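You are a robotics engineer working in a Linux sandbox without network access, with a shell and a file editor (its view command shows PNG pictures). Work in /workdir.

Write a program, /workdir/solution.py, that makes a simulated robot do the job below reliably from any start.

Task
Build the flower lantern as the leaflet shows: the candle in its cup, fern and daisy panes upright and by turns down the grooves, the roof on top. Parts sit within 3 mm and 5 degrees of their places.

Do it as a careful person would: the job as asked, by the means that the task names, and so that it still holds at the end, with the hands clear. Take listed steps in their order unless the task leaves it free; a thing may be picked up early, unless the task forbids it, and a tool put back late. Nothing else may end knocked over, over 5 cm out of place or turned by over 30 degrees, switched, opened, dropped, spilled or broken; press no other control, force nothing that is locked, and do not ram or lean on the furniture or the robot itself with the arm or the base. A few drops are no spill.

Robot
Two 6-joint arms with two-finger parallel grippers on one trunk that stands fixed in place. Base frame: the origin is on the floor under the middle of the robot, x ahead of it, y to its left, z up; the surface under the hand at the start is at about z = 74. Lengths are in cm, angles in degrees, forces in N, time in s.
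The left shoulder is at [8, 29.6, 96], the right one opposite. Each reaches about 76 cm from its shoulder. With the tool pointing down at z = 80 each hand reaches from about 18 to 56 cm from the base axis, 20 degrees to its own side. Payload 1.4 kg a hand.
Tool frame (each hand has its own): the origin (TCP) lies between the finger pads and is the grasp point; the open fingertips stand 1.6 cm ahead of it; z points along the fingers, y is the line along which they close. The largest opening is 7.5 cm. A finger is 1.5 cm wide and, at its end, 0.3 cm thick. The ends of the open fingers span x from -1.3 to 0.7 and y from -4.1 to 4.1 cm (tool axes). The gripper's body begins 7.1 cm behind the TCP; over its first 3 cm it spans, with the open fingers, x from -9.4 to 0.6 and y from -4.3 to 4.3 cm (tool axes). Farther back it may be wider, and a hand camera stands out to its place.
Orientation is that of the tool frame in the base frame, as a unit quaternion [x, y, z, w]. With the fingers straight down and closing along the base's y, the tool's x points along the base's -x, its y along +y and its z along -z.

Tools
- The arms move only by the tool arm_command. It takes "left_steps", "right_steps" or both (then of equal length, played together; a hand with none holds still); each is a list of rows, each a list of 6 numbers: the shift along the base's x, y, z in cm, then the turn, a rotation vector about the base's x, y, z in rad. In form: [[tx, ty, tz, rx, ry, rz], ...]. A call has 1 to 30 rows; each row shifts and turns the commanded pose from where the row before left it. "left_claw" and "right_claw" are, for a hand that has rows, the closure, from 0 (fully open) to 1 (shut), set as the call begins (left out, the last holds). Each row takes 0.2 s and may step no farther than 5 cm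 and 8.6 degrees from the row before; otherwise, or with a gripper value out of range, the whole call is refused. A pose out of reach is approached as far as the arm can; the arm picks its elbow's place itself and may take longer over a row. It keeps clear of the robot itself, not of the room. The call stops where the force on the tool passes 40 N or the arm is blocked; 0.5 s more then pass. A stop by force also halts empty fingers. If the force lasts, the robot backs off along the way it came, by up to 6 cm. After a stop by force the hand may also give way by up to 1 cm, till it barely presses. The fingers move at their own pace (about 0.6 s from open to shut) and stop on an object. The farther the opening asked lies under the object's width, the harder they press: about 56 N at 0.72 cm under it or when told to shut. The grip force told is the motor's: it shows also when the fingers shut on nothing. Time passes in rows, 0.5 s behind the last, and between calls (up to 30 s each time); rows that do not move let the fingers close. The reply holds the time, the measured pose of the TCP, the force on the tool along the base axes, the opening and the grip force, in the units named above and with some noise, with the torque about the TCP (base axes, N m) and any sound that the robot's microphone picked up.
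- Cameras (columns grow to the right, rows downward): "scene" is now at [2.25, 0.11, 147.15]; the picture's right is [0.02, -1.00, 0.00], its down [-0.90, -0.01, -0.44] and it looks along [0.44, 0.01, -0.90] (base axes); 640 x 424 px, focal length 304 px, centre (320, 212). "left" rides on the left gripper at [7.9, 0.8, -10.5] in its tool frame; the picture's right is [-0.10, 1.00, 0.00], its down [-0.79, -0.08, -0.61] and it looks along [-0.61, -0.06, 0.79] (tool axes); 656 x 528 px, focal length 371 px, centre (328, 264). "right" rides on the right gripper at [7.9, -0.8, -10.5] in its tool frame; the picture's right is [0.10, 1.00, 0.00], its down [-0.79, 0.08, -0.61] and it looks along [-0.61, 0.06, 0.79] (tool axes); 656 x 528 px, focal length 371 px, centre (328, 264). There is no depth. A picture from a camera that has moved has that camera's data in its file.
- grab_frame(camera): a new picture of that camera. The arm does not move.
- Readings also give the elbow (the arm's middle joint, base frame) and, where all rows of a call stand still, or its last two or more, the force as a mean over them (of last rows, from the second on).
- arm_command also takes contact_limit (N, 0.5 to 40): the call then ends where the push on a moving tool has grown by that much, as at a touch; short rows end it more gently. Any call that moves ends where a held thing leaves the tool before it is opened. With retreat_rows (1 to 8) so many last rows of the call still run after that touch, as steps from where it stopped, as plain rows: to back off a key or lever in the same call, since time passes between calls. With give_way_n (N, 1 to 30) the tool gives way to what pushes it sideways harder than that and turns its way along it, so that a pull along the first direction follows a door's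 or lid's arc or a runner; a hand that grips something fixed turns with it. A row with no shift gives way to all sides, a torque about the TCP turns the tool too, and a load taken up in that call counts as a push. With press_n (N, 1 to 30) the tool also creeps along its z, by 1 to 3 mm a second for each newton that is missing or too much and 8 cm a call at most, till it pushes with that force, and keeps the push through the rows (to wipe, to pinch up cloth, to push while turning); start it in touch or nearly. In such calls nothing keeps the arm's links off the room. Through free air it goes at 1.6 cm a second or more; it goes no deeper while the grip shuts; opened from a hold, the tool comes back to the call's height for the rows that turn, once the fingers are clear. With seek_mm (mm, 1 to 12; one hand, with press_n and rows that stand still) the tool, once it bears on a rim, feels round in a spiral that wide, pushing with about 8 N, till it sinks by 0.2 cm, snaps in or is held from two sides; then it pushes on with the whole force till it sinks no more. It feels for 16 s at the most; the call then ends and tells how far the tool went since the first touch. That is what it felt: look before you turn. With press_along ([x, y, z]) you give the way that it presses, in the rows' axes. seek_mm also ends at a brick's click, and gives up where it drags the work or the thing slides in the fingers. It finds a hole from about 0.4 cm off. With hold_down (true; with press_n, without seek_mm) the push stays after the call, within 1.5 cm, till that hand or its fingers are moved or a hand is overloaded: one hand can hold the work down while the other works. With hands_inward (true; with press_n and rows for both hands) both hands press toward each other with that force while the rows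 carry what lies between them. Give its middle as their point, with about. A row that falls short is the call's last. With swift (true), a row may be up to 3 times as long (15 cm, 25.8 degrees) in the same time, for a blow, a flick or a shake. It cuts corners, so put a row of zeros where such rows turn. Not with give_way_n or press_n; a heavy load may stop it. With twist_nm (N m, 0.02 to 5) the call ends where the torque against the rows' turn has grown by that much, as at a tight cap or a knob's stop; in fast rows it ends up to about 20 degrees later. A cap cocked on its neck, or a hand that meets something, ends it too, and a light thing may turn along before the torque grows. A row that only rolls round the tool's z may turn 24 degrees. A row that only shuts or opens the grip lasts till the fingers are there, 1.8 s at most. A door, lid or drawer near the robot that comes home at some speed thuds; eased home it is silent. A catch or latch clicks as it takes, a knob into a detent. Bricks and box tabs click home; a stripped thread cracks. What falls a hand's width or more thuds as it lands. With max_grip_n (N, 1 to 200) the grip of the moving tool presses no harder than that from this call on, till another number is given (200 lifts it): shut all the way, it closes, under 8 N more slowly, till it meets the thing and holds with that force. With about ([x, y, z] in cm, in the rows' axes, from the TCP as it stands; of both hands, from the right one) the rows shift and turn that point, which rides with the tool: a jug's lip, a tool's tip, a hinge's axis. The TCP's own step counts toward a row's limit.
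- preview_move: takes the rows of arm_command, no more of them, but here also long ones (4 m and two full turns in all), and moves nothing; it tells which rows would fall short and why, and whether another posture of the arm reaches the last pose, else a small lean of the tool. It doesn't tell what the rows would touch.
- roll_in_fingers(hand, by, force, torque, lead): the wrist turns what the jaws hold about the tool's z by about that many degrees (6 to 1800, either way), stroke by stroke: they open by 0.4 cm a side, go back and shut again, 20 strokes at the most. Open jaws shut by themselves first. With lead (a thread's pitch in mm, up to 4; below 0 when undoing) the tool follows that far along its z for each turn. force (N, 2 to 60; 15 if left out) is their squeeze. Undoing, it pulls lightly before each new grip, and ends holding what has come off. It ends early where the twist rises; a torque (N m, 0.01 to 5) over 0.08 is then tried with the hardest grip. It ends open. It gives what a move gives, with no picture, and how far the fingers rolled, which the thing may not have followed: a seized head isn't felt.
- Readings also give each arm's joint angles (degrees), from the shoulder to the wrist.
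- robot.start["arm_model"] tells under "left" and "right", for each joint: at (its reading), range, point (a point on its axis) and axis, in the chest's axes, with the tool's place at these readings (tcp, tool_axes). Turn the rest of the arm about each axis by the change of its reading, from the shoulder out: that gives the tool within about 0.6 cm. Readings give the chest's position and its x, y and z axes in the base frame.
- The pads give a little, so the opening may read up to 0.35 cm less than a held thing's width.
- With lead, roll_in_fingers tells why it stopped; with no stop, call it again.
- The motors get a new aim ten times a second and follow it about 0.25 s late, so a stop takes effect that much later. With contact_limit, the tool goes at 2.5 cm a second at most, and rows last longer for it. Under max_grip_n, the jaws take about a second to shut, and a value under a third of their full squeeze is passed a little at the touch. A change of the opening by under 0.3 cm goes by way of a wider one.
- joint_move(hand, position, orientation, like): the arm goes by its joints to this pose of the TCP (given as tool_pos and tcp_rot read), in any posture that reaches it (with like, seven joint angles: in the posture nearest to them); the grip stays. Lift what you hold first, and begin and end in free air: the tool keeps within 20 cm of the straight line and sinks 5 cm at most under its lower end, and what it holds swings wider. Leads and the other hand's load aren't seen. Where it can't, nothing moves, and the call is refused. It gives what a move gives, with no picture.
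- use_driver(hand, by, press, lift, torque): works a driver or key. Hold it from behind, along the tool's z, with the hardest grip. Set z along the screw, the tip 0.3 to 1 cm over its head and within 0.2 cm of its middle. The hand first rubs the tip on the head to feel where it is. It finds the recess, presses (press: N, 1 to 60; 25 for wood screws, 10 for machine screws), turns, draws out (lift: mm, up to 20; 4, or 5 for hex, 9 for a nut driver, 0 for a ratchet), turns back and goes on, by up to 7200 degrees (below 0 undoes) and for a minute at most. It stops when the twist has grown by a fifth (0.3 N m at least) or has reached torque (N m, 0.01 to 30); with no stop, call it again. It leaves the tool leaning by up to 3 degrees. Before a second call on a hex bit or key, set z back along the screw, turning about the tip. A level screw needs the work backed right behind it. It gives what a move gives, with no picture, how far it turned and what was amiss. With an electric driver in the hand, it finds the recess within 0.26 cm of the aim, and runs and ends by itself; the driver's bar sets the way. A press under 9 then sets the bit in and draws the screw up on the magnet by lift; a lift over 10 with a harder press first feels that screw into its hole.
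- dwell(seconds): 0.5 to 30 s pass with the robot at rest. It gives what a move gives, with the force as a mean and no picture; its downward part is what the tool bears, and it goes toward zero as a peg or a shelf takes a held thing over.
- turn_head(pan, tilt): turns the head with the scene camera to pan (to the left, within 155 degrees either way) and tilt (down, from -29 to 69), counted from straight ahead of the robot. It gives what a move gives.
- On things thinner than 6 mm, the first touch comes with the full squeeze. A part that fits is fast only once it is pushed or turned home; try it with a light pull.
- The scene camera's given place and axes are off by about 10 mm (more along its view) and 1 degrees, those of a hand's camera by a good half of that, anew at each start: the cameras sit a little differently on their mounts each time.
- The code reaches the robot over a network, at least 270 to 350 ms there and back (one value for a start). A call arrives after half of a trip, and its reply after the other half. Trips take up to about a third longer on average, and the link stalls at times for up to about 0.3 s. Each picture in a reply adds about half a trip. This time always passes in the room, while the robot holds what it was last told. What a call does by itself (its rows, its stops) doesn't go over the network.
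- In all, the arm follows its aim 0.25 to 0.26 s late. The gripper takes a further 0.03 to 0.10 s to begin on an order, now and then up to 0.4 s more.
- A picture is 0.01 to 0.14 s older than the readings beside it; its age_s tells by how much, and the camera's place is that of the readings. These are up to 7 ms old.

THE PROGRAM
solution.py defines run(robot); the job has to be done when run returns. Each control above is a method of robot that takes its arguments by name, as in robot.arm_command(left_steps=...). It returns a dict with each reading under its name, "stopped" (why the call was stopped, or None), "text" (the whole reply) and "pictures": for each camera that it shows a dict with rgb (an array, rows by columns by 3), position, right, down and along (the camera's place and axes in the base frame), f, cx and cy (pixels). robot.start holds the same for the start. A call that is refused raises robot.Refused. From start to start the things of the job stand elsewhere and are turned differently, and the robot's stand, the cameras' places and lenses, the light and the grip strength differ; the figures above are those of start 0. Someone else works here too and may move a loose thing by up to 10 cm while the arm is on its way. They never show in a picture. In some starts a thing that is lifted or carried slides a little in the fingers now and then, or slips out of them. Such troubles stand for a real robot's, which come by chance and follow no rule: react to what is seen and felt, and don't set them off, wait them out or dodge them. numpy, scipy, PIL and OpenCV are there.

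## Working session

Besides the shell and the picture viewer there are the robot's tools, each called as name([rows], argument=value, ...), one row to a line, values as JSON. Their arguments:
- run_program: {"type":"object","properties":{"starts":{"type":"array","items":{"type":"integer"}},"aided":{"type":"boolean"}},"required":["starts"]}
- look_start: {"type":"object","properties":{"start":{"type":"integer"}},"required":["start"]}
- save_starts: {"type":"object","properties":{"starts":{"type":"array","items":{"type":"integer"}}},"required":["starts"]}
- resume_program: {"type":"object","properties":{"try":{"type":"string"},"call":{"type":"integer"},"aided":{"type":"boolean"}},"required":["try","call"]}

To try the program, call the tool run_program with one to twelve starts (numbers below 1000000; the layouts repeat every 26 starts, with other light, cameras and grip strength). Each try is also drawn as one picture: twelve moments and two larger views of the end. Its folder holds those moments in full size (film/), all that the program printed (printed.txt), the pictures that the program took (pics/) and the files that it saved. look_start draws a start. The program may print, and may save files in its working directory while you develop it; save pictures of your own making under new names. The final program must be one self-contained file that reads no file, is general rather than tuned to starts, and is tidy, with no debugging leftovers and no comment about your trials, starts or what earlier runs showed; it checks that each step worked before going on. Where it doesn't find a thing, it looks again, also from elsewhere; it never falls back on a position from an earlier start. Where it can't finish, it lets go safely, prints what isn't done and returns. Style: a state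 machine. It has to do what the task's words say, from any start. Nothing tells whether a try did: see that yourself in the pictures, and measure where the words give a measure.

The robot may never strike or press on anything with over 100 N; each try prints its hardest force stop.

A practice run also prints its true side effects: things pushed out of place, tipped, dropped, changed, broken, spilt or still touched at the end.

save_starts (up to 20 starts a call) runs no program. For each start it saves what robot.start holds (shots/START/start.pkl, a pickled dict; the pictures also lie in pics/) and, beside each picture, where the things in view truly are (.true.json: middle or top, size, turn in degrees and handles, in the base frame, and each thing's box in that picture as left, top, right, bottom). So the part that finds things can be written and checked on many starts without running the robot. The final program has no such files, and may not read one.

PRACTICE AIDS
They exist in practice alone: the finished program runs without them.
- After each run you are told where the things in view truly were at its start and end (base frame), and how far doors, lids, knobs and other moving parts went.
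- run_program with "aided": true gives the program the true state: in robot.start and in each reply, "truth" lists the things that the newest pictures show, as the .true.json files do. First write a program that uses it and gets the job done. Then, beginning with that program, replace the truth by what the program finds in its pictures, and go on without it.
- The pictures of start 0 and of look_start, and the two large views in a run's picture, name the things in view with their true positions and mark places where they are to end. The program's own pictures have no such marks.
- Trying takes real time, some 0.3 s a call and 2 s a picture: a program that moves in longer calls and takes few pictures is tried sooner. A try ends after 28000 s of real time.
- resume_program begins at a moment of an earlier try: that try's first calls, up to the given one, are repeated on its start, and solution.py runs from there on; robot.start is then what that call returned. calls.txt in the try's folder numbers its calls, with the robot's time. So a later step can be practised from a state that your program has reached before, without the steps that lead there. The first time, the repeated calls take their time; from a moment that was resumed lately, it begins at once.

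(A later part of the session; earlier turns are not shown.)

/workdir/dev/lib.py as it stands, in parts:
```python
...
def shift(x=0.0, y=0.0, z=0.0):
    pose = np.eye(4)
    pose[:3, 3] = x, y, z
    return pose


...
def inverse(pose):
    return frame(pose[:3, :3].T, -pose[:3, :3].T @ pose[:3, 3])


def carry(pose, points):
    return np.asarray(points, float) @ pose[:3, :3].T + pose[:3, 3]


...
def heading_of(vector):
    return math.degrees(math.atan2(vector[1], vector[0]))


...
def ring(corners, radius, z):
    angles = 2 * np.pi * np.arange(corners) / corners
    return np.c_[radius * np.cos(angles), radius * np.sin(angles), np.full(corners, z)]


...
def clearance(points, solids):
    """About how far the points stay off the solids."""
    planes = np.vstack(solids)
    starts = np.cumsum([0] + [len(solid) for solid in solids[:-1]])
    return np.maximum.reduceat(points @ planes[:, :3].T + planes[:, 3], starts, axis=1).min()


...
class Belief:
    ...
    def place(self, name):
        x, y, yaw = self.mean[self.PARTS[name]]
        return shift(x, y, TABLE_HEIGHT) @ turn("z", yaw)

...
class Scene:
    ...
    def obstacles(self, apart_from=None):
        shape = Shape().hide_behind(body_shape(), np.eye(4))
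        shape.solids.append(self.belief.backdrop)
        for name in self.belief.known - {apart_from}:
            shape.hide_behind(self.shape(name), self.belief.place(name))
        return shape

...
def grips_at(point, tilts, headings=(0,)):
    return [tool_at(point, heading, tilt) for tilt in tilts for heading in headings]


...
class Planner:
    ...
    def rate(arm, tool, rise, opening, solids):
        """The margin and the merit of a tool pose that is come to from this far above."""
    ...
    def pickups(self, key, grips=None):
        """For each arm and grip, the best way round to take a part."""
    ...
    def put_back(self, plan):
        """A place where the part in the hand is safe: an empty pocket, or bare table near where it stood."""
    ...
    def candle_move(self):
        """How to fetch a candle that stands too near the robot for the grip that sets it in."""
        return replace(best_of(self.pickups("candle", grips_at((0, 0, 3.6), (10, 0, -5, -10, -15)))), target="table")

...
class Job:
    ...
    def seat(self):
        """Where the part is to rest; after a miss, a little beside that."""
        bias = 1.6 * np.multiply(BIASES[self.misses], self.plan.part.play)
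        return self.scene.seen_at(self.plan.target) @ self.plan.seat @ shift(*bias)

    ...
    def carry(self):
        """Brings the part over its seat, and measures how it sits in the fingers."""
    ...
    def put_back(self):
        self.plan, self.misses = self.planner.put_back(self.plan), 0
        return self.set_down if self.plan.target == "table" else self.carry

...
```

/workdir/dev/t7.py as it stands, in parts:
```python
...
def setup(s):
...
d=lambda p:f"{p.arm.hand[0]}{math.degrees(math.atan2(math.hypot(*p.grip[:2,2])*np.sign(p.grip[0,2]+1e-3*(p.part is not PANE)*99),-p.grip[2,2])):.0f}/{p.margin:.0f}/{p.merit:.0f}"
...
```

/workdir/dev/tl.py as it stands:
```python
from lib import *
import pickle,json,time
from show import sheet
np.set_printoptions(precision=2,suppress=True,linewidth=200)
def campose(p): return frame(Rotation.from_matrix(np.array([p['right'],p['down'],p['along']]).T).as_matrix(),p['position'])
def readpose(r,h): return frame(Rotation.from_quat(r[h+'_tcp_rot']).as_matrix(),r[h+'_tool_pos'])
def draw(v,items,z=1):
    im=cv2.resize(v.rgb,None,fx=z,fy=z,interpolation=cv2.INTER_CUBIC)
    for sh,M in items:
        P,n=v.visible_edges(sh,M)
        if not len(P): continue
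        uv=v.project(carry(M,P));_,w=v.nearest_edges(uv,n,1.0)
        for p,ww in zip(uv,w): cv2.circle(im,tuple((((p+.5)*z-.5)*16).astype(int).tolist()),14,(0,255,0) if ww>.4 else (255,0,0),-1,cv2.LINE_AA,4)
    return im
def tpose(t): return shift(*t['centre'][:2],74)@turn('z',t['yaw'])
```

```bash
cd /workdir; cat src/p3_vision.py src/p5_scene.py
```

```text
# ------------------------------------------------------------------------------ vision

RANDOM = np.random.default_rng(0)

# Ranges of log red/blue, of log green over both, and of log brightness, with the table as the gauge.
TABLE_TRAITS = (-0.34, 0.03, 0.0)
COLOURS = {
    TABLE: [(-0.55, -0.15), (-0.02, 0.08), (-0.9, 0.4)],
    DARK: [(-0.07, 0.13), (-0.03, 0.03), (-1.1, -0.15)],
    BROWN: [(0.15, 0.9), (-0.06, 0.025), (-1.9, -0.35)],
    GOLD: [(0.6, 2.4), (0.13, 0.5), (-1.3, 0.4)],
    PINE: [(0.3, 0.78), (0.015, 0.11), (-0.6, 0.45)],
    FERN: [(0.05, 0.55), (0.125, 0.45), (-1.7, 0.3)],
    DAISY: [(0.1, 0.75), (-0.45, -0.075), (-1.4, 0.3)],
    COPPER: [(0.25, 0.92), (-0.035, 0.06), (-0.55, 0.3)],
    WAX: [(-0.01, 0.27), (0.005, 0.06), (-0.4, 0.9)],
}


def hidden(eye, points, solids):
    """Which of the points lie behind one of the solids."""
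    if not solids or not len(points):
        return np.zeros(len(points), bool)
    planes = np.vstack(solids)
    starts = np.cumsum([0] + [len(solid) for solid in solids[:-1]])
    rate = (points - eye) @ planes[:, :3].T + 1e-12
    along = -(planes[:, :3] @ eye + planes[:, 3] + 0.04) / rate
    enters = np.maximum.reduceat(np.where(rate < 0, along, 0), starts, axis=1)
    leaves = np.minimum.reduceat(np.where(rate > 0, along, 1), starts, axis=1)
    return (np.maximum(enters, 0) < np.minimum(leaves, 1)).any(1)


def balanced(colours):
    """Weights for coloured points that give a colour with few points a fair say."""
    weights = np.bincount(colours)[colours] ** -0.5
    return weights / weights.sum()


class Fit:
    """A shape's pose in the camera frame, and how well the picture bears it out."""

    def __init__(self, pose, information=np.zeros((6, 6)), support=0.0, count=0, tint=0.0):
        self.pose, self.information = pose, information
        self.support, self.count, self.tint = support, count, tint


class View:
    """One picture of a hand's camera."""

    def __init__(self, picture, mount):
        self.mount = mount
        self.rgb = np.ascontiguousarray(picture["rgb"], np.uint8)
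        self.image = cv2.GaussianBlur(self.rgb.astype(np.float32), (0, 0), 0.6)
        self.focal, self.centre = picture["f"], np.array([picture["cx"], picture["cy"]]) - 0.5
        self.size = np.array(self.rgb.shape[1::-1])
        self.covered = np.zeros(self.rgb.shape[:2], np.uint8)

    def project(self, points):
        return self.focal * points[..., :2] / np.maximum(points[..., 2:], 0.5) + self.centre

    def cover(self, pieces):
        """Marks what these convex pieces of the hand hide."""
        for corners in pieces:
            outline = cv2.convexHull(self.project(carry(inverse(self.mount), corners)).round().astype(np.int32))
            cv2.fillConvexPoly(self.covered, outline, 1)
            cv2.polylines(self.covered, [outline], True, 1, 7)

    def shows(self, points):
        pixels = self.project(points)
        inside = (points[:, 2] > 2) & (pixels > 3).all(1) & (pixels < self.size - 4).all(1)
        columns, rows = pixels[inside].astype(int).T
        x, y, z = carry(self.mount, points[inside]).T
        before_fingers, between_fingers = x > 0.9, (abs(y) < 0.14) & (abs(z) < 3)
        inside[inside] = before_fingers | between_fingers | (self.covered[rows, columns] == 0)
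        return inside

    def visible_edges(self, shape, pose):
        """Edge points in sight, in the shape's frame, and their normals in the picture."""
        eye, (points, steps, first, second) = inverse(pose)[:3, 3], shape.edges.transpose(1, 0, 2)
        a, b = (((eye - points) * normal).sum(1) > 0 for normal in (first, second))
        keep = ((a != b) | (shape.sharp & a & b)) & self.shows(carry(pose, points))
        keep[keep] = ~hidden(eye, points[keep], shape.solids)
        points, steps = points[keep], steps[keep]
        run = self.project(carry(pose, points + steps / 2)) - self.project(carry(pose, points - steps / 2))
        length = np.linalg.norm(run, axis=1)
        keep = length > 0.8
        return points[keep], run[keep][:, ::-1] * [1, -1] / length[keep, None]

    def visible_patches(self, shape, pose, anywhere=False):
        eye, (points, normals) = inverse(pose)[:3, 3], shape.patches.transpose(1, 0, 2)
        rays = (eye - points) / np.linalg.norm(eye - points, axis=1)[:, None]
        keep = ((rays * normals).sum(1) > 0.15) & (anywhere or self.shows(carry(pose, points)))
        keep[keep] = ~hidden(eye, points[keep], shape.solids)
        return points[keep], shape.colours[keep]

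    def nearest_edges(self, pixels, normals, window):
        """How far along each normal the best edge lies, and a weight for it from 0 to 1."""
        reach = math.ceil(2.5 * window) + 1
        steps = np.arange(-reach, reach + 0.1, 0.5)
        profile = 0
        for aside in (-1, 0, 1):
            line = (pixels + aside * normals[:, ::-1] * [1, -1])[:, None] + steps[:, None] * normals[:, None]
            profile += cv2.remap(self.image, line.astype(np.float32), None, cv2.INTER_CUBIC,
                                 borderMode=cv2.BORDER_REPLICATE)
        slope = np.linalg.norm(profile[:, 2:] - profile[:, :-2], axis=2) / 3
        before, here, after = slope[:, :-2], slope[:, 1:-1], slope[:, 2:]
        peak = (here > before) & (here >= after)
        offsets = steps[2:-2] + peak * 0.25 * (before - after) / np.minimum(before - 2 * here + after, -1e-6)
        weights = peak * here ** 2 / (here ** 2 + 100) * np.exp(-0.5 * (offsets / window) ** 2)
        best = np.arange(len(pixels)), weights.argmax(1)
        return offsets[best], weights[best]

    def sensitivity(self, pose, points, normals):
        """How many pixels each point moves along its normal for a twist of the shape."""
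        placed = carry(pose, points)
        slant = (normals * placed[:, :2]).sum(1) / placed[:, 2]
        pull = (np.c_[normals, -slant] * self.focal / placed[:, 2:]) @ pose[:3, :3]
        return np.c_[pull, np.cross(points, pull)]

    def refine(self, shape, prior, covariance, start=None, windows=(3, 3, 2, 2, 1.5, 1, 1, 0.8, 0.8)):
        """Pulls the shape onto the edges near it."""
        pose, belief = prior if start is None else start, np.linalg.inv(covariance)
        for window in windows:
            points, normals = self.visible_edges(shape, pose)
            if len(points) < 8:
                return Fit(prior)
            offsets, weights = self.nearest_edges(self.project(carry(pose, points)), normals, window)
            slopes = self.sensitivity(pose, points, normals)
            weighted = slopes.T * weights / window ** 2
            information = weighted @ slopes
            astray = to_twist(inverse(prior) @ pose)
            pose = pose @ from_twist(np.linalg.solve(information + belief, weighted @ offsets - belief @ astray))
        return Fit(pose, information, weights.mean(), len(points), self.tint(shape, pose))

    @cached_property
    def edge_distances(self):
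        """For eight directions, each pixel's distance from an edge whose normal points that way."""
        dx, dy = (cv2.Sobel(self.image, cv2.CV_32F, *order) for order in ((1, 0), (0, 1)))
        strongest = (dx * dx + dy * dy).argmax(2)[..., None]
        dx, dy = (np.take_along_axis(d, strongest, 2)[..., 0] for d in (dx, dy))
        edges = (cv2.Canny(dx.astype(np.int16), dy.astype(np.int16), 30, 60, L2gradient=True) > 0) & (self.covered == 0)
        angles = np.degrees(np.arctan2(dy, dx))
        return np.array([cv2.distanceTransform(np.uint8(~(edges & (abs(wrap(angles - 22.5 * k, 180)) < 20))),
                                               cv2.DIST_L2, 3).clip(0, 999) for k in range(8)])

    @cached_property
    def colour_maps(self):
        """For each colour, how well each pixel matches it, from 0 to 1."""
        red, green, blue = np.log(cv2.GaussianBlur(self.image, (0, 0), 1.0) + 12).transpose(2, 0, 1)
        traits = np.array([red - blue, green - (red + blue) / 2, (red + green + blue) / 3])
        glare = self.image > 243
        table = (blue - red > 0.12) & (blue > 4.2) & ~glare[..., 2] & (self.covered == 0)
        cast = np.median(traits[:, table], axis=1) - TABLE_TRAITS if table.sum() > 5000 else np.array([0, 0, 5.0])
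        traits -= cast.astype(np.float32)[:, None, None]
        maps = [np.exp(-0.5 * sum(((trait - trait.clip(*limits)) / softness) ** 2
                                  for trait, softness, limits in zip(traits, (0.05, 0.015, 0.12), ranges)).clip(0, 30))
                for ranges in COLOURS.values()]
        maps = np.array(maps + [np.maximum(maps[FERN], maps[DAISY])])
        for colour, channel in ((PINE, 0), (COPPER, 0), (GOLD, 0), (WAX, 1), (TABLE, 2)):
            maps[colour][glare[..., channel] & ((blue - red > 0.1) == (colour == TABLE))] = 0.8
        maps[:, self.covered > 0] = 0.3
        return maps

    def tint(self, shape, pose):
        """How well the picture's colours bear out the shape's; 0 where none of it is in sight."""
        patches, colours = self.visible_patches(shape, pose)
        if not (colours != TABLE).any():
            return 0.0
        values = self.look_up(self.colour_maps, colours, pose, np.zeros((1, 6)), patches, 0)
        return float(values[0] @ balanced(colours))

    def colours_at(self, points):
        """How well each colour matches at these points of the camera frame, a row for each colour."""
        columns, rows = self.project(points).round().astype(int).T
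        return self.colour_maps[:, rows, columns]

    def look_up(self, maps, layers, pose, twists, points, outside):
        """Values of the maps under the points, a row for each twist of the pose."""
        rotations = Rotation.from_rotvec(twists[:, 3:]).as_matrix().transpose(0, 2, 1)
        pixels = self.project(carry(pose, points @ rotations + twists[:, None, :3])) + 0.5
        inside = np.clip(pixels, 0, self.size - 1).astype(int)
        values = maps[layers, inside[..., 1], inside[..., 0]]
        return np.where((abs(pixels - inside) < 2).all(2), values, outside)

    def align(self, shape, prior, covariance, rounds=14, tries=160):
        """A random search for the pose, for when the prior is too vague to refine."""
        root, belief = np.linalg.cholesky(covariance), np.linalg.inv(covariance)
        mean, scatter = np.zeros(6), root
        for _ in range(rounds):
            pose = prior @ from_twist(mean)
            points, normals = self.visible_edges(shape, pose)
            if len(points) < 8:
                break
            chosen = RANDOM.permutation(len(points))[:160]
            points, normals = points[chosen], normals[chosen]
            blur = np.median(np.linalg.norm(self.sensitivity(pose, points, normals) @ scatter, axis=1))
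            twists = mean + RANDOM.standard_normal((tries, 6)) @ scatter.T
            layers = np.round(np.arctan2(normals[:, 1], normals[:, 0]) * 8 / np.pi).astype(int) % 8
            distances = self.look_up(self.edge_distances, layers, prior, twists, points, 99)
            scores = (1 / (1 + (distances / max(1.2, 0.3 * blur)) ** 2)).mean(1)
            patches, colours = self.visible_patches(shape, pose)
            if len(patches):
                scores += self.look_up(self.colour_maps, colours, prior, twists, patches, 0.3) @ balanced(colours)
            scores -= 0.004 * (twists @ belief * twists).sum(1)
            best = twists[np.argsort(-scores)[:tries // 8]]
            moved = best - mean
            mean = best.mean(0)
            scatter = np.linalg.cholesky(0.75 * moved.T @ moved / len(best) + 0.25 * scatter @ scatter.T)
        return prior @ from_twist(mean)

    def locate(self, shape, prior, covariance, tries=2):
        """The best fit near the prior."""
        points, normals = self.visible_edges(shape, prior)
        fits = [self.refine(shape, prior, covariance)]
        if len(points):
            blur = np.linalg.norm(self.sensitivity(prior, points, normals) @ np.linalg.cholesky(covariance), axis=1)
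            for attempt in range(tries):
                if fits[-1].support < 0.78 or (attempt == 0 and np.median(blur) > 6):
                    fits.append(self.refine(shape, prior, covariance, self.align(shape, prior, covariance)))
        return max(fits, key=lambda fit: fit.support + 0.5 * fit.tint)

    def candidates(self, shape, table, yaws, count):
        """Places on the table, as (x, y, yaw), where the colours best fit the shape."""
        nudges = np.array([[x, y, 0] for x in np.arange(-4.5, 4.6, 1.5) for y in np.arange(-4.5, 4.6, 1.5)])
        found = []
        for x in np.arange(16, 72, 10.5):
            for y in np.arange(-52.5, 53, 10.5):
                middle = carry(table, [x, y, 3])
                if not 5 < middle[2] < 62 or (abs(self.project(middle) - self.centre) > self.centre + 70).any():
                    continue
                for yaw in yaws:
                    pose = table @ shift(x, y) @ turn("z", yaw)
                    patches, colours = self.visible_patches(shape, pose, anywhere=True)
                    twists = np.c_[carry(turn("z", -yaw), nudges), 0 * nudges]
                    scores = self.look_up(self.colour_maps, colours, pose, twists, patches, 0.25) @ balanced(colours)
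                    found.append((scores.max(), *(nudges[scores.argmax(), :2] + [x, y]), yaw))
        best = []
        for _, x, y, yaw in sorted(found, reverse=True):
            if len(best) < count and all(math.hypot(x - a, y - b) > 4 or abs(wrap(yaw - c, 12 * len(yaws))) > 15
                                         for a, b, c in best):
                best.append((x, y, yaw))
        return best


# ------------------------------------------------------------------------------- scene

class Scene:
    """The parts: what stands where, and finding them in pictures."""

    PERIOD = {"base": 60, "rack": 180, "candle": 12, "roof": 60}
    ENOUGH_EDGES = {"base": 80, "rack": 70, "candle": 25, "roof": 60}

    def __init__(self):
        self.belief = Belief()
        self.kinds = [EITHER_PANE] * 6      # the panes go by the numbers of the pockets that they came from
        self.rests = {k: ("rack", pocket) for k, pocket in enumerate(POCKETS)}      # on what, and in what pose
        self.rests.update(candle=("candle", np.eye(4)), roof=("roof", np.eye(4)))
        self.seated = {}                    # the parts that are in their places; for a pane, in which groove
        self.sighting = {}
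        self.overviews = []

    def needed(self):
        """The things that the job still has to do with."""
        holders = {thing for thing, _ in self.rests.values()}
        return [name for name in ("base", "rack", "roof", "candle") if name == "base" or name in holders]

    def patterns(self):
        """The ways to have ferns and daisies by turns in the grooves that agree with the seated panes."""
        return [kinds for kinds in ([FERN, DAISY] * 3, [DAISY, FERN] * 3)
                if all(groove is None or kinds[groove] == self.kinds[key] for key, groove in self.seated.items())]

    def free_grooves(self, pattern, kind):
        return [k for k in range(6) if pattern[k] == kind and k not in self.seated.values()]

    def shape(self, name):
        """A thing with the parts that rest on it, and the table around it."""
        bare, radius = {"base": (base_shape, 9.8), "rack": (rack_shape, 11.5),
                        "candle": (candle_shape, 3.4), "roof": (roof_shape, 9.8)}[name]
        shape = Shape().add(bare()).surround(radius)
        for key, (thing, pose) in self.rests.items():
            if thing == name and key in range(6):
                shape.add(pane_shape(self.kinds[key], 0.35 if name == "rack" else 0.05), pose, edges=False)
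            elif thing == name != key:
                shape.hide_behind(candle_shape() if key == "candle" else roof_shape(), pose)
        return shape

    def obstacles(self, apart_from=None):
        shape = Shape().hide_behind(body_shape(), np.eye(4))
        shape.solids.append(self.belief.backdrop)
        for name in self.belief.known - {apart_from}:
            shape.hide_behind(self.shape(name), self.belief.place(name))
        return shape

    def as_seen(self, view, name, pose):
        """The thing's shape, with all that may stand between it and the camera."""
        shape = self.shape(name).hide_behind(self.obstacles(name), inverse(self.belief.camera(view) @ pose))
        if view.load:
            shape.hide_behind(view.load[0], inverse(view.mount @ pose) @ view.load[1])
        return shape

    def convincing(self, name, fit, support=0.5, edges=0.6):
        share = fit.count / self.ENOUGH_EDGES[name]
        return fit.support > support and share >= edges and fit.tint > (0.35 if fit.support > 0.7 and share > 2 else 0.6)

    def in_sight(self, view, name):
        pose = self.belief.expect(view, name)[0]
        return len(view.visible_edges(self.as_seen(view, name, pose), pose)[0]) > 1.5 * self.ENOUGH_EDGES[name]

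    def track(self, view, name):
        """Looks for a thing near its last place. Tells whether it is there."""
        pose, _, covariance = self.belief.expect(view, name)
        shape = self.as_seen(view, name, pose)
        fit = view.locate(shape, pose, covariance)
        if not self.convincing(name, fit, 0.62):
            nudged = view.locate(shape, pose, covariance + spread([0.8, 0.8, 0], [0, 0, 5 * (name != "candle")]))
            if nudged.support > fit.support + 0.05 and self.convincing(name, nudged):
                fit = nudged
                self.belief.loosen(name, 0.8, 5)
        return self.convincing(name, fit) and self.note(view, name, fit)

    def search(self, view, name):
        """Looks for a thing all over the picture. Tells whether it was found."""
        table = inverse(self.belief.camera(view)) @ shift(z=TABLE_HEIGHT)
        shape, best = self.shape(name), Fit(table)
        yaws = heading_of(self.belief.place(name)[:3, 0]) + np.arange(6, self.PERIOD[name], 12) - self.PERIOD[name] / 2
        for x, y, yaw in view.candidates(shape, table, yaws, 6):
            pose = table @ shift(x, y) @ turn("z", yaw)
            covariance = spread([1.2, 1.2, 0.8], [3.5, 3.5, 9])
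            seen = self.as_seen(view, name, pose)
            fit = view.refine(seen, pose, covariance, view.align(seen, pose, covariance))
            in_frame = (abs(view.project(fit.pose[:3, 3]) - view.centre) < view.centre).all()
            if in_frame and self.convincing(name, fit, 0.64, 1.35) and fit.support * fit.tint > best.support * best.tint:
                best = fit
            if best.support * best.tint > 0.68:
                break
        if not best.count:
            return False
        if name == "base":
            best.pose = max((best.pose @ sixth for sixth in SIXTH_TURNS), key=lambda pose: round(view.tint(shape, pose), 2))
        last = self.belief.place(name)
        self.belief.put(name, self.belief.camera(view) @ best.pose)
        pose, _, covariance = self.belief.expect(view, name)
        fit = view.refine(self.as_seen(view, name, best.pose), pose, covariance, best.pose)
        if not (self.convincing(name, fit, 0.62, 1) and self.note(view, name, fit)):
            self.belief.put(name, last)
            self.belief.known.discard(name)
        return name in self.belief.known

    def note(self, view, name, fit):
        if not self.belief.learn(view, name, fit):
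            return False
        self.sighting[name] = view, fit.pose
        return True

    def seen_at(self, name):
        """The thing's pose as its last picture shows it; true to that arm's model near that spot."""
        view, pose = self.sighting[name]
        return self.belief.camera(view) @ pose

    def find_part(self, view, name, key, part):
        """The pose in which a part rests on a thing just tracked; None if it is not about where it should be."""
        entry, thing = self.rests.pop(key), self.sighting[name][1]
        shape = Shape().add(part).hide_behind(self.as_seen(view, name, thing), inverse(entry[1]))
        self.rests[key] = entry
        fit = view.locate(shape, thing @ entry[1], spread([0.2, 0.2, 0.6], 2))
        return inverse(thing) @ fit.pose if fit.support > 0.6 and fit.tint > 0.45 and fit.count > 15 else None

    def sort_panes(self):
        """Tells ferns from daisies by their colours, as far as the rack's last picture shows them."""
        view, pose = self.sighting["rack"]
        solids = self.as_seen(view, "rack", pose).solids
        for k in (k for k in range(6) if self.kinds[k] == EITHER_PANE):
            pane = Shape().add(pane_shape(EITHER_PANE, 0.35), POCKETS[k])
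            pane.solids = solids
            points, _ = view.visible_patches(pane, pose)
            fern, daisy = view.colours_at(carry(pose, points))[[FERN, DAISY]].sum(1)
            if max(fern, daisy) > max(3, 4 * min(fern, daisy)):
                self.kinds[k] = FERN if fern > daisy else DAISY

    def find_backdrop(self):
        """Finds the line along which the overviews show the table meeting the leaflets' white foot."""
        distances, headings = np.arange(30, 85, 0.5), np.arange(-60, 61, 2.0)
        grid = np.stack(np.meshgrid(distances, np.arange(-50, 50.0), TABLE_HEIGHT, indexing="ij"), -1).reshape(-1, 3)
        lengths = np.zeros((len(headings), len(distances) - 3))
        for view, (k, heading) in itertools.product(self.overviews, enumerate(headings)):
            points = carry(inverse(self.belief.camera(view)) @ turn("z", heading), grid)
            shown, colours = view.shows(points), np.zeros((2, len(points)))
            colours[:, shown] = view.colours_at(points[shown])[[TABLE, WAX]] > 0.5
            table, paper = colours.reshape(2, len(distances), -1)
            lengths[k] += (table[:-3] * paper[3:]).sum(1)
        best = lengths.max(1).argmax()
        if lengths.max() > 20:
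            nearest = (lengths[best] > 0.6 * lengths.max()).argmax()
            self.belief.backdrop = backdrop(distances[nearest] + 1, headings[best])

    def bare_table(self, points):
        """Whether the overviews show table under these points, where no known thing hides them."""
        solids = self.obstacles().solids
        seen, bare = np.zeros((2, len(points)), bool)
        for view in self.overviews:
            camera = self.belief.camera(view)
            placed = carry(inverse(camera), points)
            shown = view.shows(placed) & ~hidden(camera[:3, 3], points, solids)
            seen |= shown
            bare[shown] |= view.colours_at(placed[shown])[TABLE] > 0.5
        return (seen & ~bare).sum() <= 1
```

```bash
cd /workdir; tail -30 runs/025_start32/log.txt | cut -c1-200; ls runs/025_start32 runs/025_start29 runs/025_start45; cat runs/025_start45/calls.txt | sed -n 30,48p | cut -c1-250; cat dev/devlog.py; cat dev/mk.sh dev/build.py
```

```text
APPROACH call 20 t59 real118
    move True True [-0.2 -0.  -2.8  0.3  0.1 -0. ] sag [ 0.1  0.1  2.5 -0.2 -0.1  0. ]
  [20] track l candle s0.86 t0.97 n57 -0.0 -3.4 4.8 -0.5 -0.1 0.1
  [21] track l candle s0.82 t0.97 n57 -0.3 -0.4 2.4 -0.4 -0.0 -0.0
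GRASP call 25 t75 real135
  [22] track l candle s0.79 t0.95 n57 -0.6 0.1 0.7 -0.3 -0.0 -0.0
  [23] take l  s0.79 t0.85 n41 -0.4 -0.1 0.2 -0.4 -0.2 -0.0
LIFT call 30 t84 real149
    TRUE battery candle [30.7, -15.2, 79.5] y-125.0 t0
CARRY call 31 t86 real151
    TRUE battery candle [38.7, 7.5, 90.9] y-83.0 t0
  [24] check_load l  s0.72 t0.79 n41 0.0 -0.1 0.0 -0.1 -0.4 -0.0
  [25] track l base s0.78 t0.94 n368 0.1 2.6 -1.6 0.3 0.2 0.3
LINE_UP call 33 t92 real164
   off line_up 1.0 -3.6 124.5 -0.3 -0.6 -0.5 F [ 1. -1.  0.] w 3.6
    TRUE battery candle [38.7, 8.0, 85.0] y-83.0 t1
  [26] track l base s0.79 t0.97 n342 -1.0 0.9 -0.9 0.1 0.1 0.1
    TRUE battery candle [38.8, 8.0, 80.2] y-83.0 t1
  [27] track l base s0.72 t0.92 n308 -1.7 0.1 -0.8 0.1 0.1 0.1
ENTER call 37 t102 real183
    TRUE battery candle [38.8, 7.8, 79.6] y-83.0 t0
   off enter 1.3 -0.2 11.0 -0.2 -0.5 0.1 F [-0. -1. -1.] w 3.6
    TRUE battery candle [38.5, 7.9, 79.0] y-83.0 t1
   off enter -3.0 -0.7 3.8 -0.1 0.6 -0.1 F [-1. -0.  1.] w 3.6
   off enter -3.0 -0.7 3.8 -0.1 0.6 -0.1 F [-1. -0.  1.] w 3.6
LOWER call 39 t108 real190
   off lower -3.0 -0.7 3.8 -0.1 0.6 -0.1 F [-1. -0.  1.] w 3.6
    TRUE battery candle [38.7, 7.8, 78.6] y-83.0 t1
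   off lower 0.1 0.4 -0.1 -0.2 -0.0 0.1 F [-1.  0.  3.] w 3.6
VERIFY call 42 t113 real196
runs/025_start29:
log.txt
ov
pics
printed.txt
solution.py
trace.pkl

runs/025_start32:
calls.txt
film
film.png
log.txt
ov
pics
printed.txt
solution.py
trace.pkl

runs/025_start45:
calls.txt
film
film.png
log.txt
ov
pics
printed.txt
solution.py
trace.pkl
30 112.3 s grab_frame
31 116.9 s arm_command
32 118.9 s grab_frame
33 151.8 s arm_command
34 155.2 s arm_command
35 156.3 s grab_frame
36 159.8 s arm_command
37 160.9 s grab_frame
38 164.1 s arm_command
39 170.9 s arm_command
40 172.0 s grab_frame
41 177.6 s arm_command
42 180.2 s arm_command
43 183.7 s arm_command
44 186.7 s arm_command
45 187.8 s grab_frame
46 190.8 s arm_command
47 191.9 s grab_frame
48 196.2 s arm_command
"""Dev only: wraps lib to log fits, states and truth."""
import lib,pickle,cv2,numpy as np,os,time,sys,json
from tl import draw
TR=[];N=[0];T0=time.time();LAST={}
def LOG(tag,view,name,fit,prior,shape,cov=None):
    N[0]+=1;os.makedirs('ov',exist_ok=True)
    d=lib.to_twist(lib.inverse(prior)@fit.pose)*[10,10,10,57.3,57.3,57.3]
    print(f'  [{N[0]}] {tag} {view.hand[0]} {name} s{fit.support:.2f} t{fit.tint:.2f} n{fit.count}',' '.join(f'{x:.1f}' for x in d))
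    cv2.imwrite(f'ov/{N[0]:03d}.jpg',draw(view,[(shape,fit.pose)],2)[:,:,::-1],[1,85])
    pickle.dump(dict(tag=tag,name=name,png=cv2.imencode('.png',view.rgb)[1],covered=np.packbits(view.covered),hand=view.hand,joints=view.joints,mount=view.mount,pose=fit.pose,prior=prior,cov=cov,support=fit.support,
        shape=shape.__dict__,truth=LAST.get('truth')),open(f'ov/{N[0]:03d}.pkl','wb'))
_locate=lib.View.locate
def locate(self,shape,prior,cov,*a,**k):
    fit=_locate(self,shape,prior,cov,*a,**k);f=sys._getframe(1)
    LOG(f.f_code.co_name,self,f.f_locals.get('name',''),fit,prior,shape,cov);return fit
lib.View.locate=locate
_search=lib.Scene.search
def search(self,view,name,*a,**k):
    ok=_search(self,view,name,*a,**k)
    if ok: LOG('search',view,name,LAST['fit'],LAST['fit'].pose,self.shape(name))
    else: print('  search',view.hand[0],name,'none')
    return ok
lib.Scene.search=search
def wrapload(name):
    f=getattr(lib.Arm,name)
    def g(self,*a):
        old=self.load[1] if self.load else a[1];V=[];rf=lib.View.refine
        def refine(v,*x,**k): fit=rf(v,*x,**k);V.append((v,fit));return fit
        lib.View.refine=refine
        try: r=f(self,*a)
        finally: lib.View.refine=rf
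        now=lib.inverse(self.mount)@self.load[1];v,fit=min(V,key=lambda o:abs(o[1].pose-now).sum())
        LOG(name,v,'',fit,lib.inverse(self.mount)@old,self.load[0],self.gripped);return r
    setattr(lib.Arm,name,g)
wrapload('check_load');wrapload('take')
_follow=lib.Arm.follow
def follow(self,path,settle=False,**k):
    ok=_follow(self,path,settle,**k);d=lib.row_between(path[-1],self.tool)*[10,10,10,57.3,57.3,57.3]
    if not ok or (settle and abs(d[:3]).max()>2.5): print('    move',ok,settle,d.round(1),'sag',(self.sag*[10,10,10,57.3,57.3,57.3]).round(1))
    return ok
lib.Arm.follow=follow
_note=lib.Scene.note
def note(self,view,name,fit): LAST['fit']=fit;return _note(self,view,name,fit)
lib.Scene.note=note
_off=lib.Job.off_seat
def off(self):
    E=_off(self);d=lib.to_twist(lib.inverse(self.seat())@self.plan.arm.tool@self.plan.arm.load[1])*[10,10,10,57.3,57.3,57.3]
    print(f'   off {sys._getframe(1).f_code.co_name}',' '.join(f'{x:.1f}' for x in d),'F',self.plan.arm.force.round(0),'w',self.plan.arm.opening);return E
lib.Job.off_seat=off
def short(t): return f"{t['name']} {t['centre']} y{t['yaw']} t{t['tilt']}"
class Spy:
    def __init__(s,r): s.r=r;s.start=r.start;s.Refused=r.Refused;s.seen={};s.n=0;s.clock=0;s.see(r.start,True)
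    def see(s,rep,quiet=False):
        T=rep.get('truth')
        if isinstance(T,dict): T=T.get('things',[t for v in T.values() if isinstance(v,list) for t in v])
        if not T: return
        LAST['truth']=T
        for t in T:
            if not any(w in t['name'] for w in('pane','lantern','candle')): continue
            old=s.seen.setdefault(t['name'],[])
            key=np.array([*t['centre'],t['tilt']/10])
            if not any(abs(key-o).max()<.15 for o in old):
                if not quiet: print('    TRUE',short(t))
                old.append(key)
    def __getattr__(s,name):
        def call(**k):
            rep=getattr(s.r,name)(**k);s.n+=1;s.clock=rep.get('clock',s.clock)
            if rep.get('stopped'): print('    STOP',s.n,rep['stopped'])
            for line in rep.get('text','').split('\n'):
                if any(w in line.lower() for w in('sound','thud','click','microphone','heard')): print('    SOUND',s.n,line[:160])
            s.see(rep)
            if name=='arm_command' and 'truth' in rep:
                h='left' if 'left_steps' in k else 'right';TR.append((s.n,s.clock,h,rep[h+'_tool_pos'],rep[h+'_tcp_rot'],rep[h+'_grip_width'],rep[h+'_contact_force'],LAST.get('truth')));pickle.dump(TR,open('trace.pkl','wb'))
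            return rep
        return call
def run(robot):
    import traceback
    out=sys.stdout;sys.stdout=open('log.txt','w',buffering=1)
    try: run2(robot)
    except Exception: traceback.print_exc(file=sys.stdout);print(traceback.format_exc()[-600:],file=out)
    finally:
        sys.stdout=out
        for l in open('log.txt'):
            if l[0].isalpha() and not l.split()[0].isupper() and not l.startswith('offsets'): print(l.rstrip()[:140])
def run2(robot):
    spy=Spy(robot);job=lib.Job(spy);state=job.wake
    if os.path.exists('/workdir/dev/hook.py'): exec(open('/workdir/dev/hook.py').read(),dict(job=job,lib=lib,spy=spy,np=np))
    while state:
        if state.__name__=='approach':
            p=job.plan;print(f"PLAN {p.source} {p.arm.hand} key {p.key} groove {p.groove} tilt {lib.lean_of(p.grip@lib.turn('x',180)):.0f} margin {p.margin:.1f}")
        print(f'{state.__name__.upper()} call {spy.n} t{spy.clock:.0f} real{time.time()-T0:.0f}',flush=True)
        state=state()
    print('offsets',job.belief.mean[:18].round(1),'setbacks',job.setbacks)
#!/bin/bash
# dev build: solution.py runs lib through the logging wrapper
cd /workdir && python3 dev/build.py && cat > solution.py <<'F'
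import sys; sys.path.append('/workdir/dev')
import devlog
def run(robot):
    devlog.run(robot)
F
python3 -c "
import sys;sys.path.insert(0,'/workdir/dev');import devlog"
import glob,sys
parts=sorted(glob.glob('/workdir/src/p*.py'))
src=''.join(open(p).read() for p in parts)
open('/workdir/dev/lib.py','w').write(src)
if 'final' in sys.argv: open('/workdir/solution.py','w').write(src.rstrip()+'\n')
```

```bash
cd /workdir/dev; cat t7.py; ls ../shots | tr '\n' ' '; cat ../runs/025_start29/log.txt | tail -5; cat ../runs/025_start32/printed.txt; grep -l "PLAN candle.*tilt \(0\|5\|10\|15\) " ../runs/*/log.txt
```

```text
from tl import *
import sys
class R: pass
def setup(s):
    r=R();r.start=pickle.load(open(f'/workdir/shots/{s}/start.pkl','rb'))
    T=[t for c in('scene','left','right') for t in json.load(open(f'/workdir/shots/{s}/pics/000_{c}.true.json'))['things']]
    g=lambda n:([t for t in T if t['name']==n]+[None])[0]
    sc=Scene();B=sc.belief;arms={h:Arm(r,h,B) for h in SIDE};pl=Planner(sc,arms)
    P=list({tuple(t['centre']):t for t in T if t['name'].endswith('pane')}.values())
    rk=g('pane stand') or dict(centre=np.mean([p['centre'] for p in P],0),yaw=P[0]['yaw'])
    for n,t in(('base',g('lantern base')),('rack',rk),('candle',g('battery candle')),('roof',g('lantern roof'))): B.put(n,tpose(t))
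    lf=g('leaflet') or dict(yaw=-90,centre=[g('lantern base')['centre'][0]+19,0]);hd=lf['yaw']+90;B.backdrop=backdrop(np.dot(lf['centre'][:2],[math.cos(math.radians(hd)),math.sin(math.radians(hd))])-9.65,hd)
    sc.kinds=[FERN if min(P,key=lambda p:np.hypot(*(p['centre'][:2]-(B.place('rack')@k)[:2,3])))['name'][0]=='f' else DAISY for k in POCKETS]
    return sc,arms,pl
d=lambda p:f"{p.arm.hand[0]}{math.degrees(math.atan2(math.hypot(*p.grip[:2,2])*np.sign(p.grip[0,2]+1e-3*(p.part is not PANE)*99),-p.grip[2,2])):.0f}/{p.margin:.0f}/{p.merit:.0f}"
if __name__=='__main__':
  for s in range(int(sys.argv[1]),26,2):
    sc,arms,pl=setup(s);B=sc.belief;t0=time.time()
    S=pl.schedule(B.place('base'),pl.all_pickups())
    line=f'{s:2d} c{B.place("candle")[:2,3]} h{heading_of(-(B.place("candle")@S[0].pickup@S[0].grip)[:3,0]):.0f} '+d(S[0]);line+=' ASIDE '+d(pl.candle_move()) if S[0].margin<3 else '';B.known.discard('candle');sc.seated['candle']=None;sc.rests['candle']='base',S[0].seat
    G=pl.all_pickups();S=pl.schedule(B.place('base'),G);e=min(p.margin for p in S);line+=f' e{e:.0f}'
    if e<SAFE:
        m=pl.base_move(G)
        if m is None: line+=' NOMOVE'
        else:
            goal=shift(z=74)@m.seat@inverse(m.pickup)
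            line+=f" move {m.arm.hand[0]} {(goal-B.place('base'))[:2,3]} {heading_of((inverse(B.place('base'))@goal)[:3,0]):.0f}";B.put('base',goal);S=pl.schedule(goal,G)
    print(line,*map(d,S),f'{time.time()-t0:.0f}s',flush=True)
0 1 10 11 12 13 14 15 16 17 18 19 2 20 21 22 23 24 25 3 4 5 6 7 8 9 LINE_UP call 47 t129 real505
   off line_up -0.2 0.2 123.7 -0.1 -0.1 0.0 F [-2. -2. -1.] w 3.62
  [32] track r base s0.83 t0.96 n319 -0.2 0.2 -0.3 0.0 -0.0 -0.0
  [33] track r base s0.75 t0.93 n272 -0.4 0.3 -0.2 0.1 0.0 -0.1
  [34] track r base s0.74 t0.89 n273 -0.9 0.5 0.0 0.1 -0.0 -0.1
../runs/018_start11/log.txt
../runs/018_start15/log.txt
../runs/019_start19/log.txt
../runs/024_start41/log.txt
../runs/025_start45/log.txt
```

View /workdir/runs/025_start45/film.png

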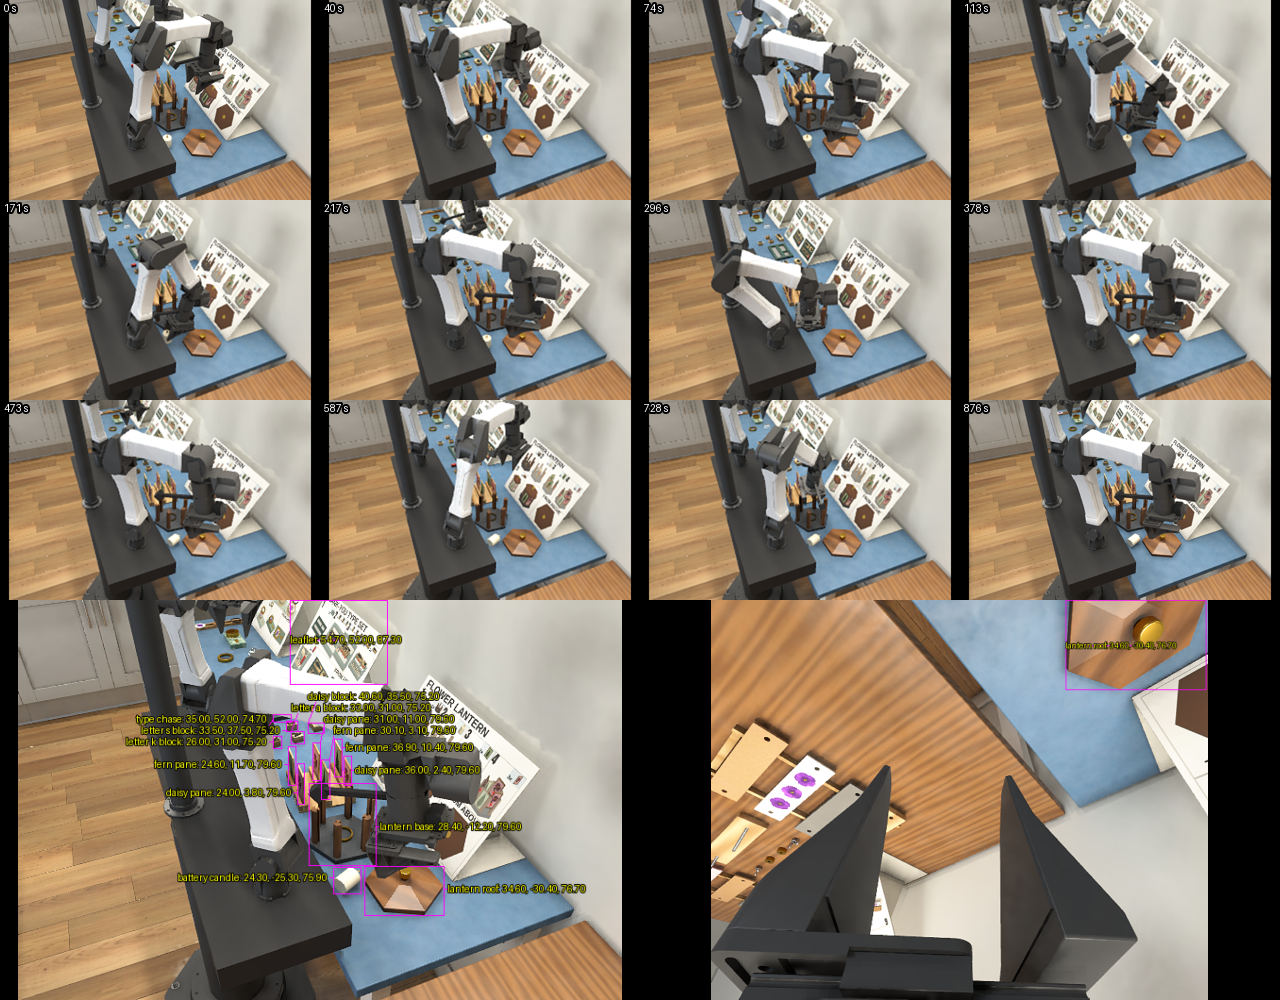

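```bash
cd /workdir/dev; export OMP_NUM_THREADS=1 OPENBLAS_NUM_THREADS=1; for r in 018_start11 018_start15 019_start19 024_start41; do echo $r; grep -E "PLAN candle|TRUE battery|^[A-Z][a-z]" ../runs/$r/log.txt | head -12; done
cat > t8.py <<'E'
from t7 import *
for s in (11,15,19):
    sc,arms,pl=setup(s);B=sc.belief
    print(s,{n:B.place(n)[:2,3].round(1) for n in B.known})
    print(' normal',[d(p) for p in pl.pickups('candle')])
    P=pl.pickups("candle", grips_at((0, 0, 3.6), (20,15,10, 5,0, -5, -10, -15)))
    print(' low',[(d(p),round(heading_of(-(B.place("candle")@p.pickup@p.grip)[:3,0]))) for p in P])
    m=pl.candle_move();m.arm.load=CANDLE.shape,inverse(m.grip);B.known.discard('candle');del sc.rests['candle']
    t0=time.time();q=pl.put_back(m);print(d(m),d(q),q.seat[:2,3],time.time()-t0)
E
python3 t8.py
```

```text
018_start11
PLAN candle left key candle groove None tilt 10 margin 6.0
The grip on the candle missed.
PLAN candle right key candle groove None tilt 10 margin 6.0
The grip on the candle missed.
PLAN candle left key candle groove None tilt 10 margin 6.0
The grip on the candle missed.
PLAN candle left key candle groove None tilt 29 margin 6.0
    TRUE battery candle [22.5, 6.9, 79.8] y109.0 t0
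    TRUE battery candle [35.1, 8.7, 90.7] y-167.0 t0
    TRUE battery candle [35.0, 9.1, 84.8] y-167.0 t2
    TRUE battery candle [35.0, 9.1, 80.2] y-168.0 t1
    TRUE battery candle [35.2, 9.1, 80.1] y-167.0 t1
018_start15
PLAN candle right key candle groove None tilt 15 margin 6.0
    TRUE battery candle [20.6, -28.4, 79.6] y144.0 t1
    TRUE battery candle [25.9, -18.0, 80.9] y-111.0 t1
    TRUE battery candle [26.3, -22.8, 75.9] y-170.0 t90
The candle is not where it was.
The candle is nowhere to be seen.
The candle is nowhere to be seen.
Not done, as the candle is nowhere to be seen. Not in place: candle, fern pane, daisy pane, daisy pane, fern pane, fern pane, daisy pane, roof.
019_start19
PLAN candle right key candle groove None tilt 15 margin 6.0
The grip on the candle missed.
PLAN candle right key candle groove None tilt 15 margin 6.0
    TRUE battery candle [20.7, -25.6, 79.7] y-57.0 t1
    TRUE battery candle [42.2, -14.5, 82.1] y76.0 t0
    TRUE battery candle [42.0, -14.6, 79.5] y76.0 t0
    TRUE battery candle [42.0, -14.6, 77.2] y76.0 t0
PLAN candle right key candle groove None tilt 23 margin 6.0
The grip on the candle missed.
PLAN candle right key candle groove None tilt 23 margin 6.0
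    TRUE battery candle [42.0, -14.5, 79.7] y76.0 t0
    TRUE battery candle [28.5, -12.0, 90.9] y102.0 t0
024_start41
The candle or its seat is out of reach.
PLAN candle right key candle groove None tilt 15 margin 6.0
    TRUE battery candle [20.9, -28.4, 79.7] y144.0 t1
    TRUE battery candle [26.2, -18.0, 80.0] y160.0 t1
    TRUE battery candle [26.0, -17.9, 77.2] y160.0 t0
PLAN candle left key candle groove None tilt 23 margin 6.0
    TRUE battery candle [26.0, -17.7, 79.4] y160.0 t1
    TRUE battery candle [35.2, -7.3, 90.6] y-178.0 t0
    TRUE battery candle [35.3, -7.2, 85.1] y-178.0 t0
    TRUE battery candle [35.4, -7.2, 80.1] y-178.0 t1
    TRUE battery candle [35.3, -7.3, 79.8] y-178.0 t0
    TRUE battery candle [35.2, -7.1, 79.0] y-178.0 t1
11 {'roof': array([ 26.1, -13.4]), 'candle': array([22.5,  7. ]), 'rack': array([28.7, 30.9]), 'base': array([34.9,  8.9])}
 normal ['l23/6/7', 'l26/6/7', 'l20/6/6', 'l29/6/6', 'r23/6/7', 'r26/6/6', 'r20/6/6', 'r29/6/5']
 low [('l20/6/7', -86), ('l15/6/6', -86), ('l10/6/6', -86), ('l5/6/6', -86), ('l0/6/6', -86), ('l5/6/5', -86), ('l-10/6/5', -86), ('l-15/6/5', -86), ('r20/6/7', 94), ('r15/6/6', 94)]
l10/6/7 l10/6/8 [38. 22.] 0.06291508674621582
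15 {'roof': array([ 34.9, -34.3]), 'candle': array([ 20.5, -28.4]), 'rack': array([28.8, 15.6]), 'base': array([35.3, -7.2])}
 normal ['r29/0/2']
 low [('r-10/6/5', -36), ('r-15/6/7', -36)]
r-15/6/7 r-15/6/9 [ 26. -18.] 0.05343270301818848
19 {'roof': array([ 34.6, -30.4]), 'candle': array([ 20.5, -25.6]), 'rack': array([30.4,  7.1]), 'base': array([ 28.4, -12.2])}
 normal ['r29/1/3']
 low [('r-10/6/5', -27), ('r-15/6/7', -12)]
r-15/6/7 r-15/6/7 [ 20.5 -25.6] 0.9422194957733154
```

```bash
cd /workdir/dev; export OMP_NUM_THREADS=1 OPENBLAS_NUM_THREADS=1; 
cat > t8.py <<'E'
from t7 import *
for s in (15,19):
    sc,arms,pl=setup(s);B=sc.belief
    print(s,{n:B.place(n)[:2,3].round(1) for n in B.known})
    m=pl.candle_move();arm=m.arm;B.known.discard('candle')
    solids=sc.obstacles().solids;outline=ring(12,3.0,0)
    ys=np.arange(-46,30,2.)
    print('   ',''.join(f'{abs(int(y))//10}' for y in ys))
    for x in np.arange(18,50,2.):
        row=''
        for y in ys:
            sp=shift(x,y,74);foot=carry(sp,np.vstack([outline,outline/2]))
            if clearance(foot+UP,solids)<.5: row+='#';continue
            a=max(pl.rate(arm,sp@t@m.grip,3,4.8,solids)[0] for t in CANDLE.turns)
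            b=max(pl.rate(ar,sp@t@g,7.6,5.4,solids)[0] for t in CANDLE.turns for g in CANDLE.grips for ar in arms.values())
            row+='O' if a>3 and b>3 else 'd' if a>3 else 'p' if b>3 else '.'
        print(int(x),'',row)
E
python3 t8.py
```

```text
15 {'roof': array([ 34.9, -34.3]), 'rack': array([28.8, 15.6]), 'base': array([35.3, -7.2]), 'candle': array([ 20.5, -28.4])}
    44443333322222111110000000001111122222
18  dddddd.....ddddddddd...dd......####...
20  ddddddddddddddddddd..ddddd.#########..
22  OOOOO###OOOOOOOOOOOOOOpOO###########pp
24  OOO#######OOOOOOOppppdppp###########pp
26  O###########OOOO#######pp############p
28  #############OOO########p############p
30  #############OO##########p###########p
32  #############OO##########p###########p
34  #############O########################
36  #############O############p##########p
38  #############O###########pp########.pp
40  #############OO##########ppp###..ppppp
42  ######################################
44  ######################################
46  ######################################
48  ######################################
19 {'roof': array([ 34.6, -30.4]), 'rack': array([30.4,  7.1]), 'base': array([ 28.4, -12.2]), 'candle': array([ 20.5, -25.6])}
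    44443333322222111110000000001111122222
18  dddddd.....d....###...................
20  ddddddddddddd.#######..#######........
22  OOOOO############################ppppp
24  OOOO#############################ppppp
26  OOO##############################ppppp
28  OOO##############################ppppp
30  OO###############################Opppp
32  OO###############################Opppp
34  O###############################pppppp
36  O###############################pppppp
38  OO##################p###########pppppp
40  OO############OOOOpppp##########pppppp
42  ######################################
44  ######################################
46  ######################################
48  ######################################
```

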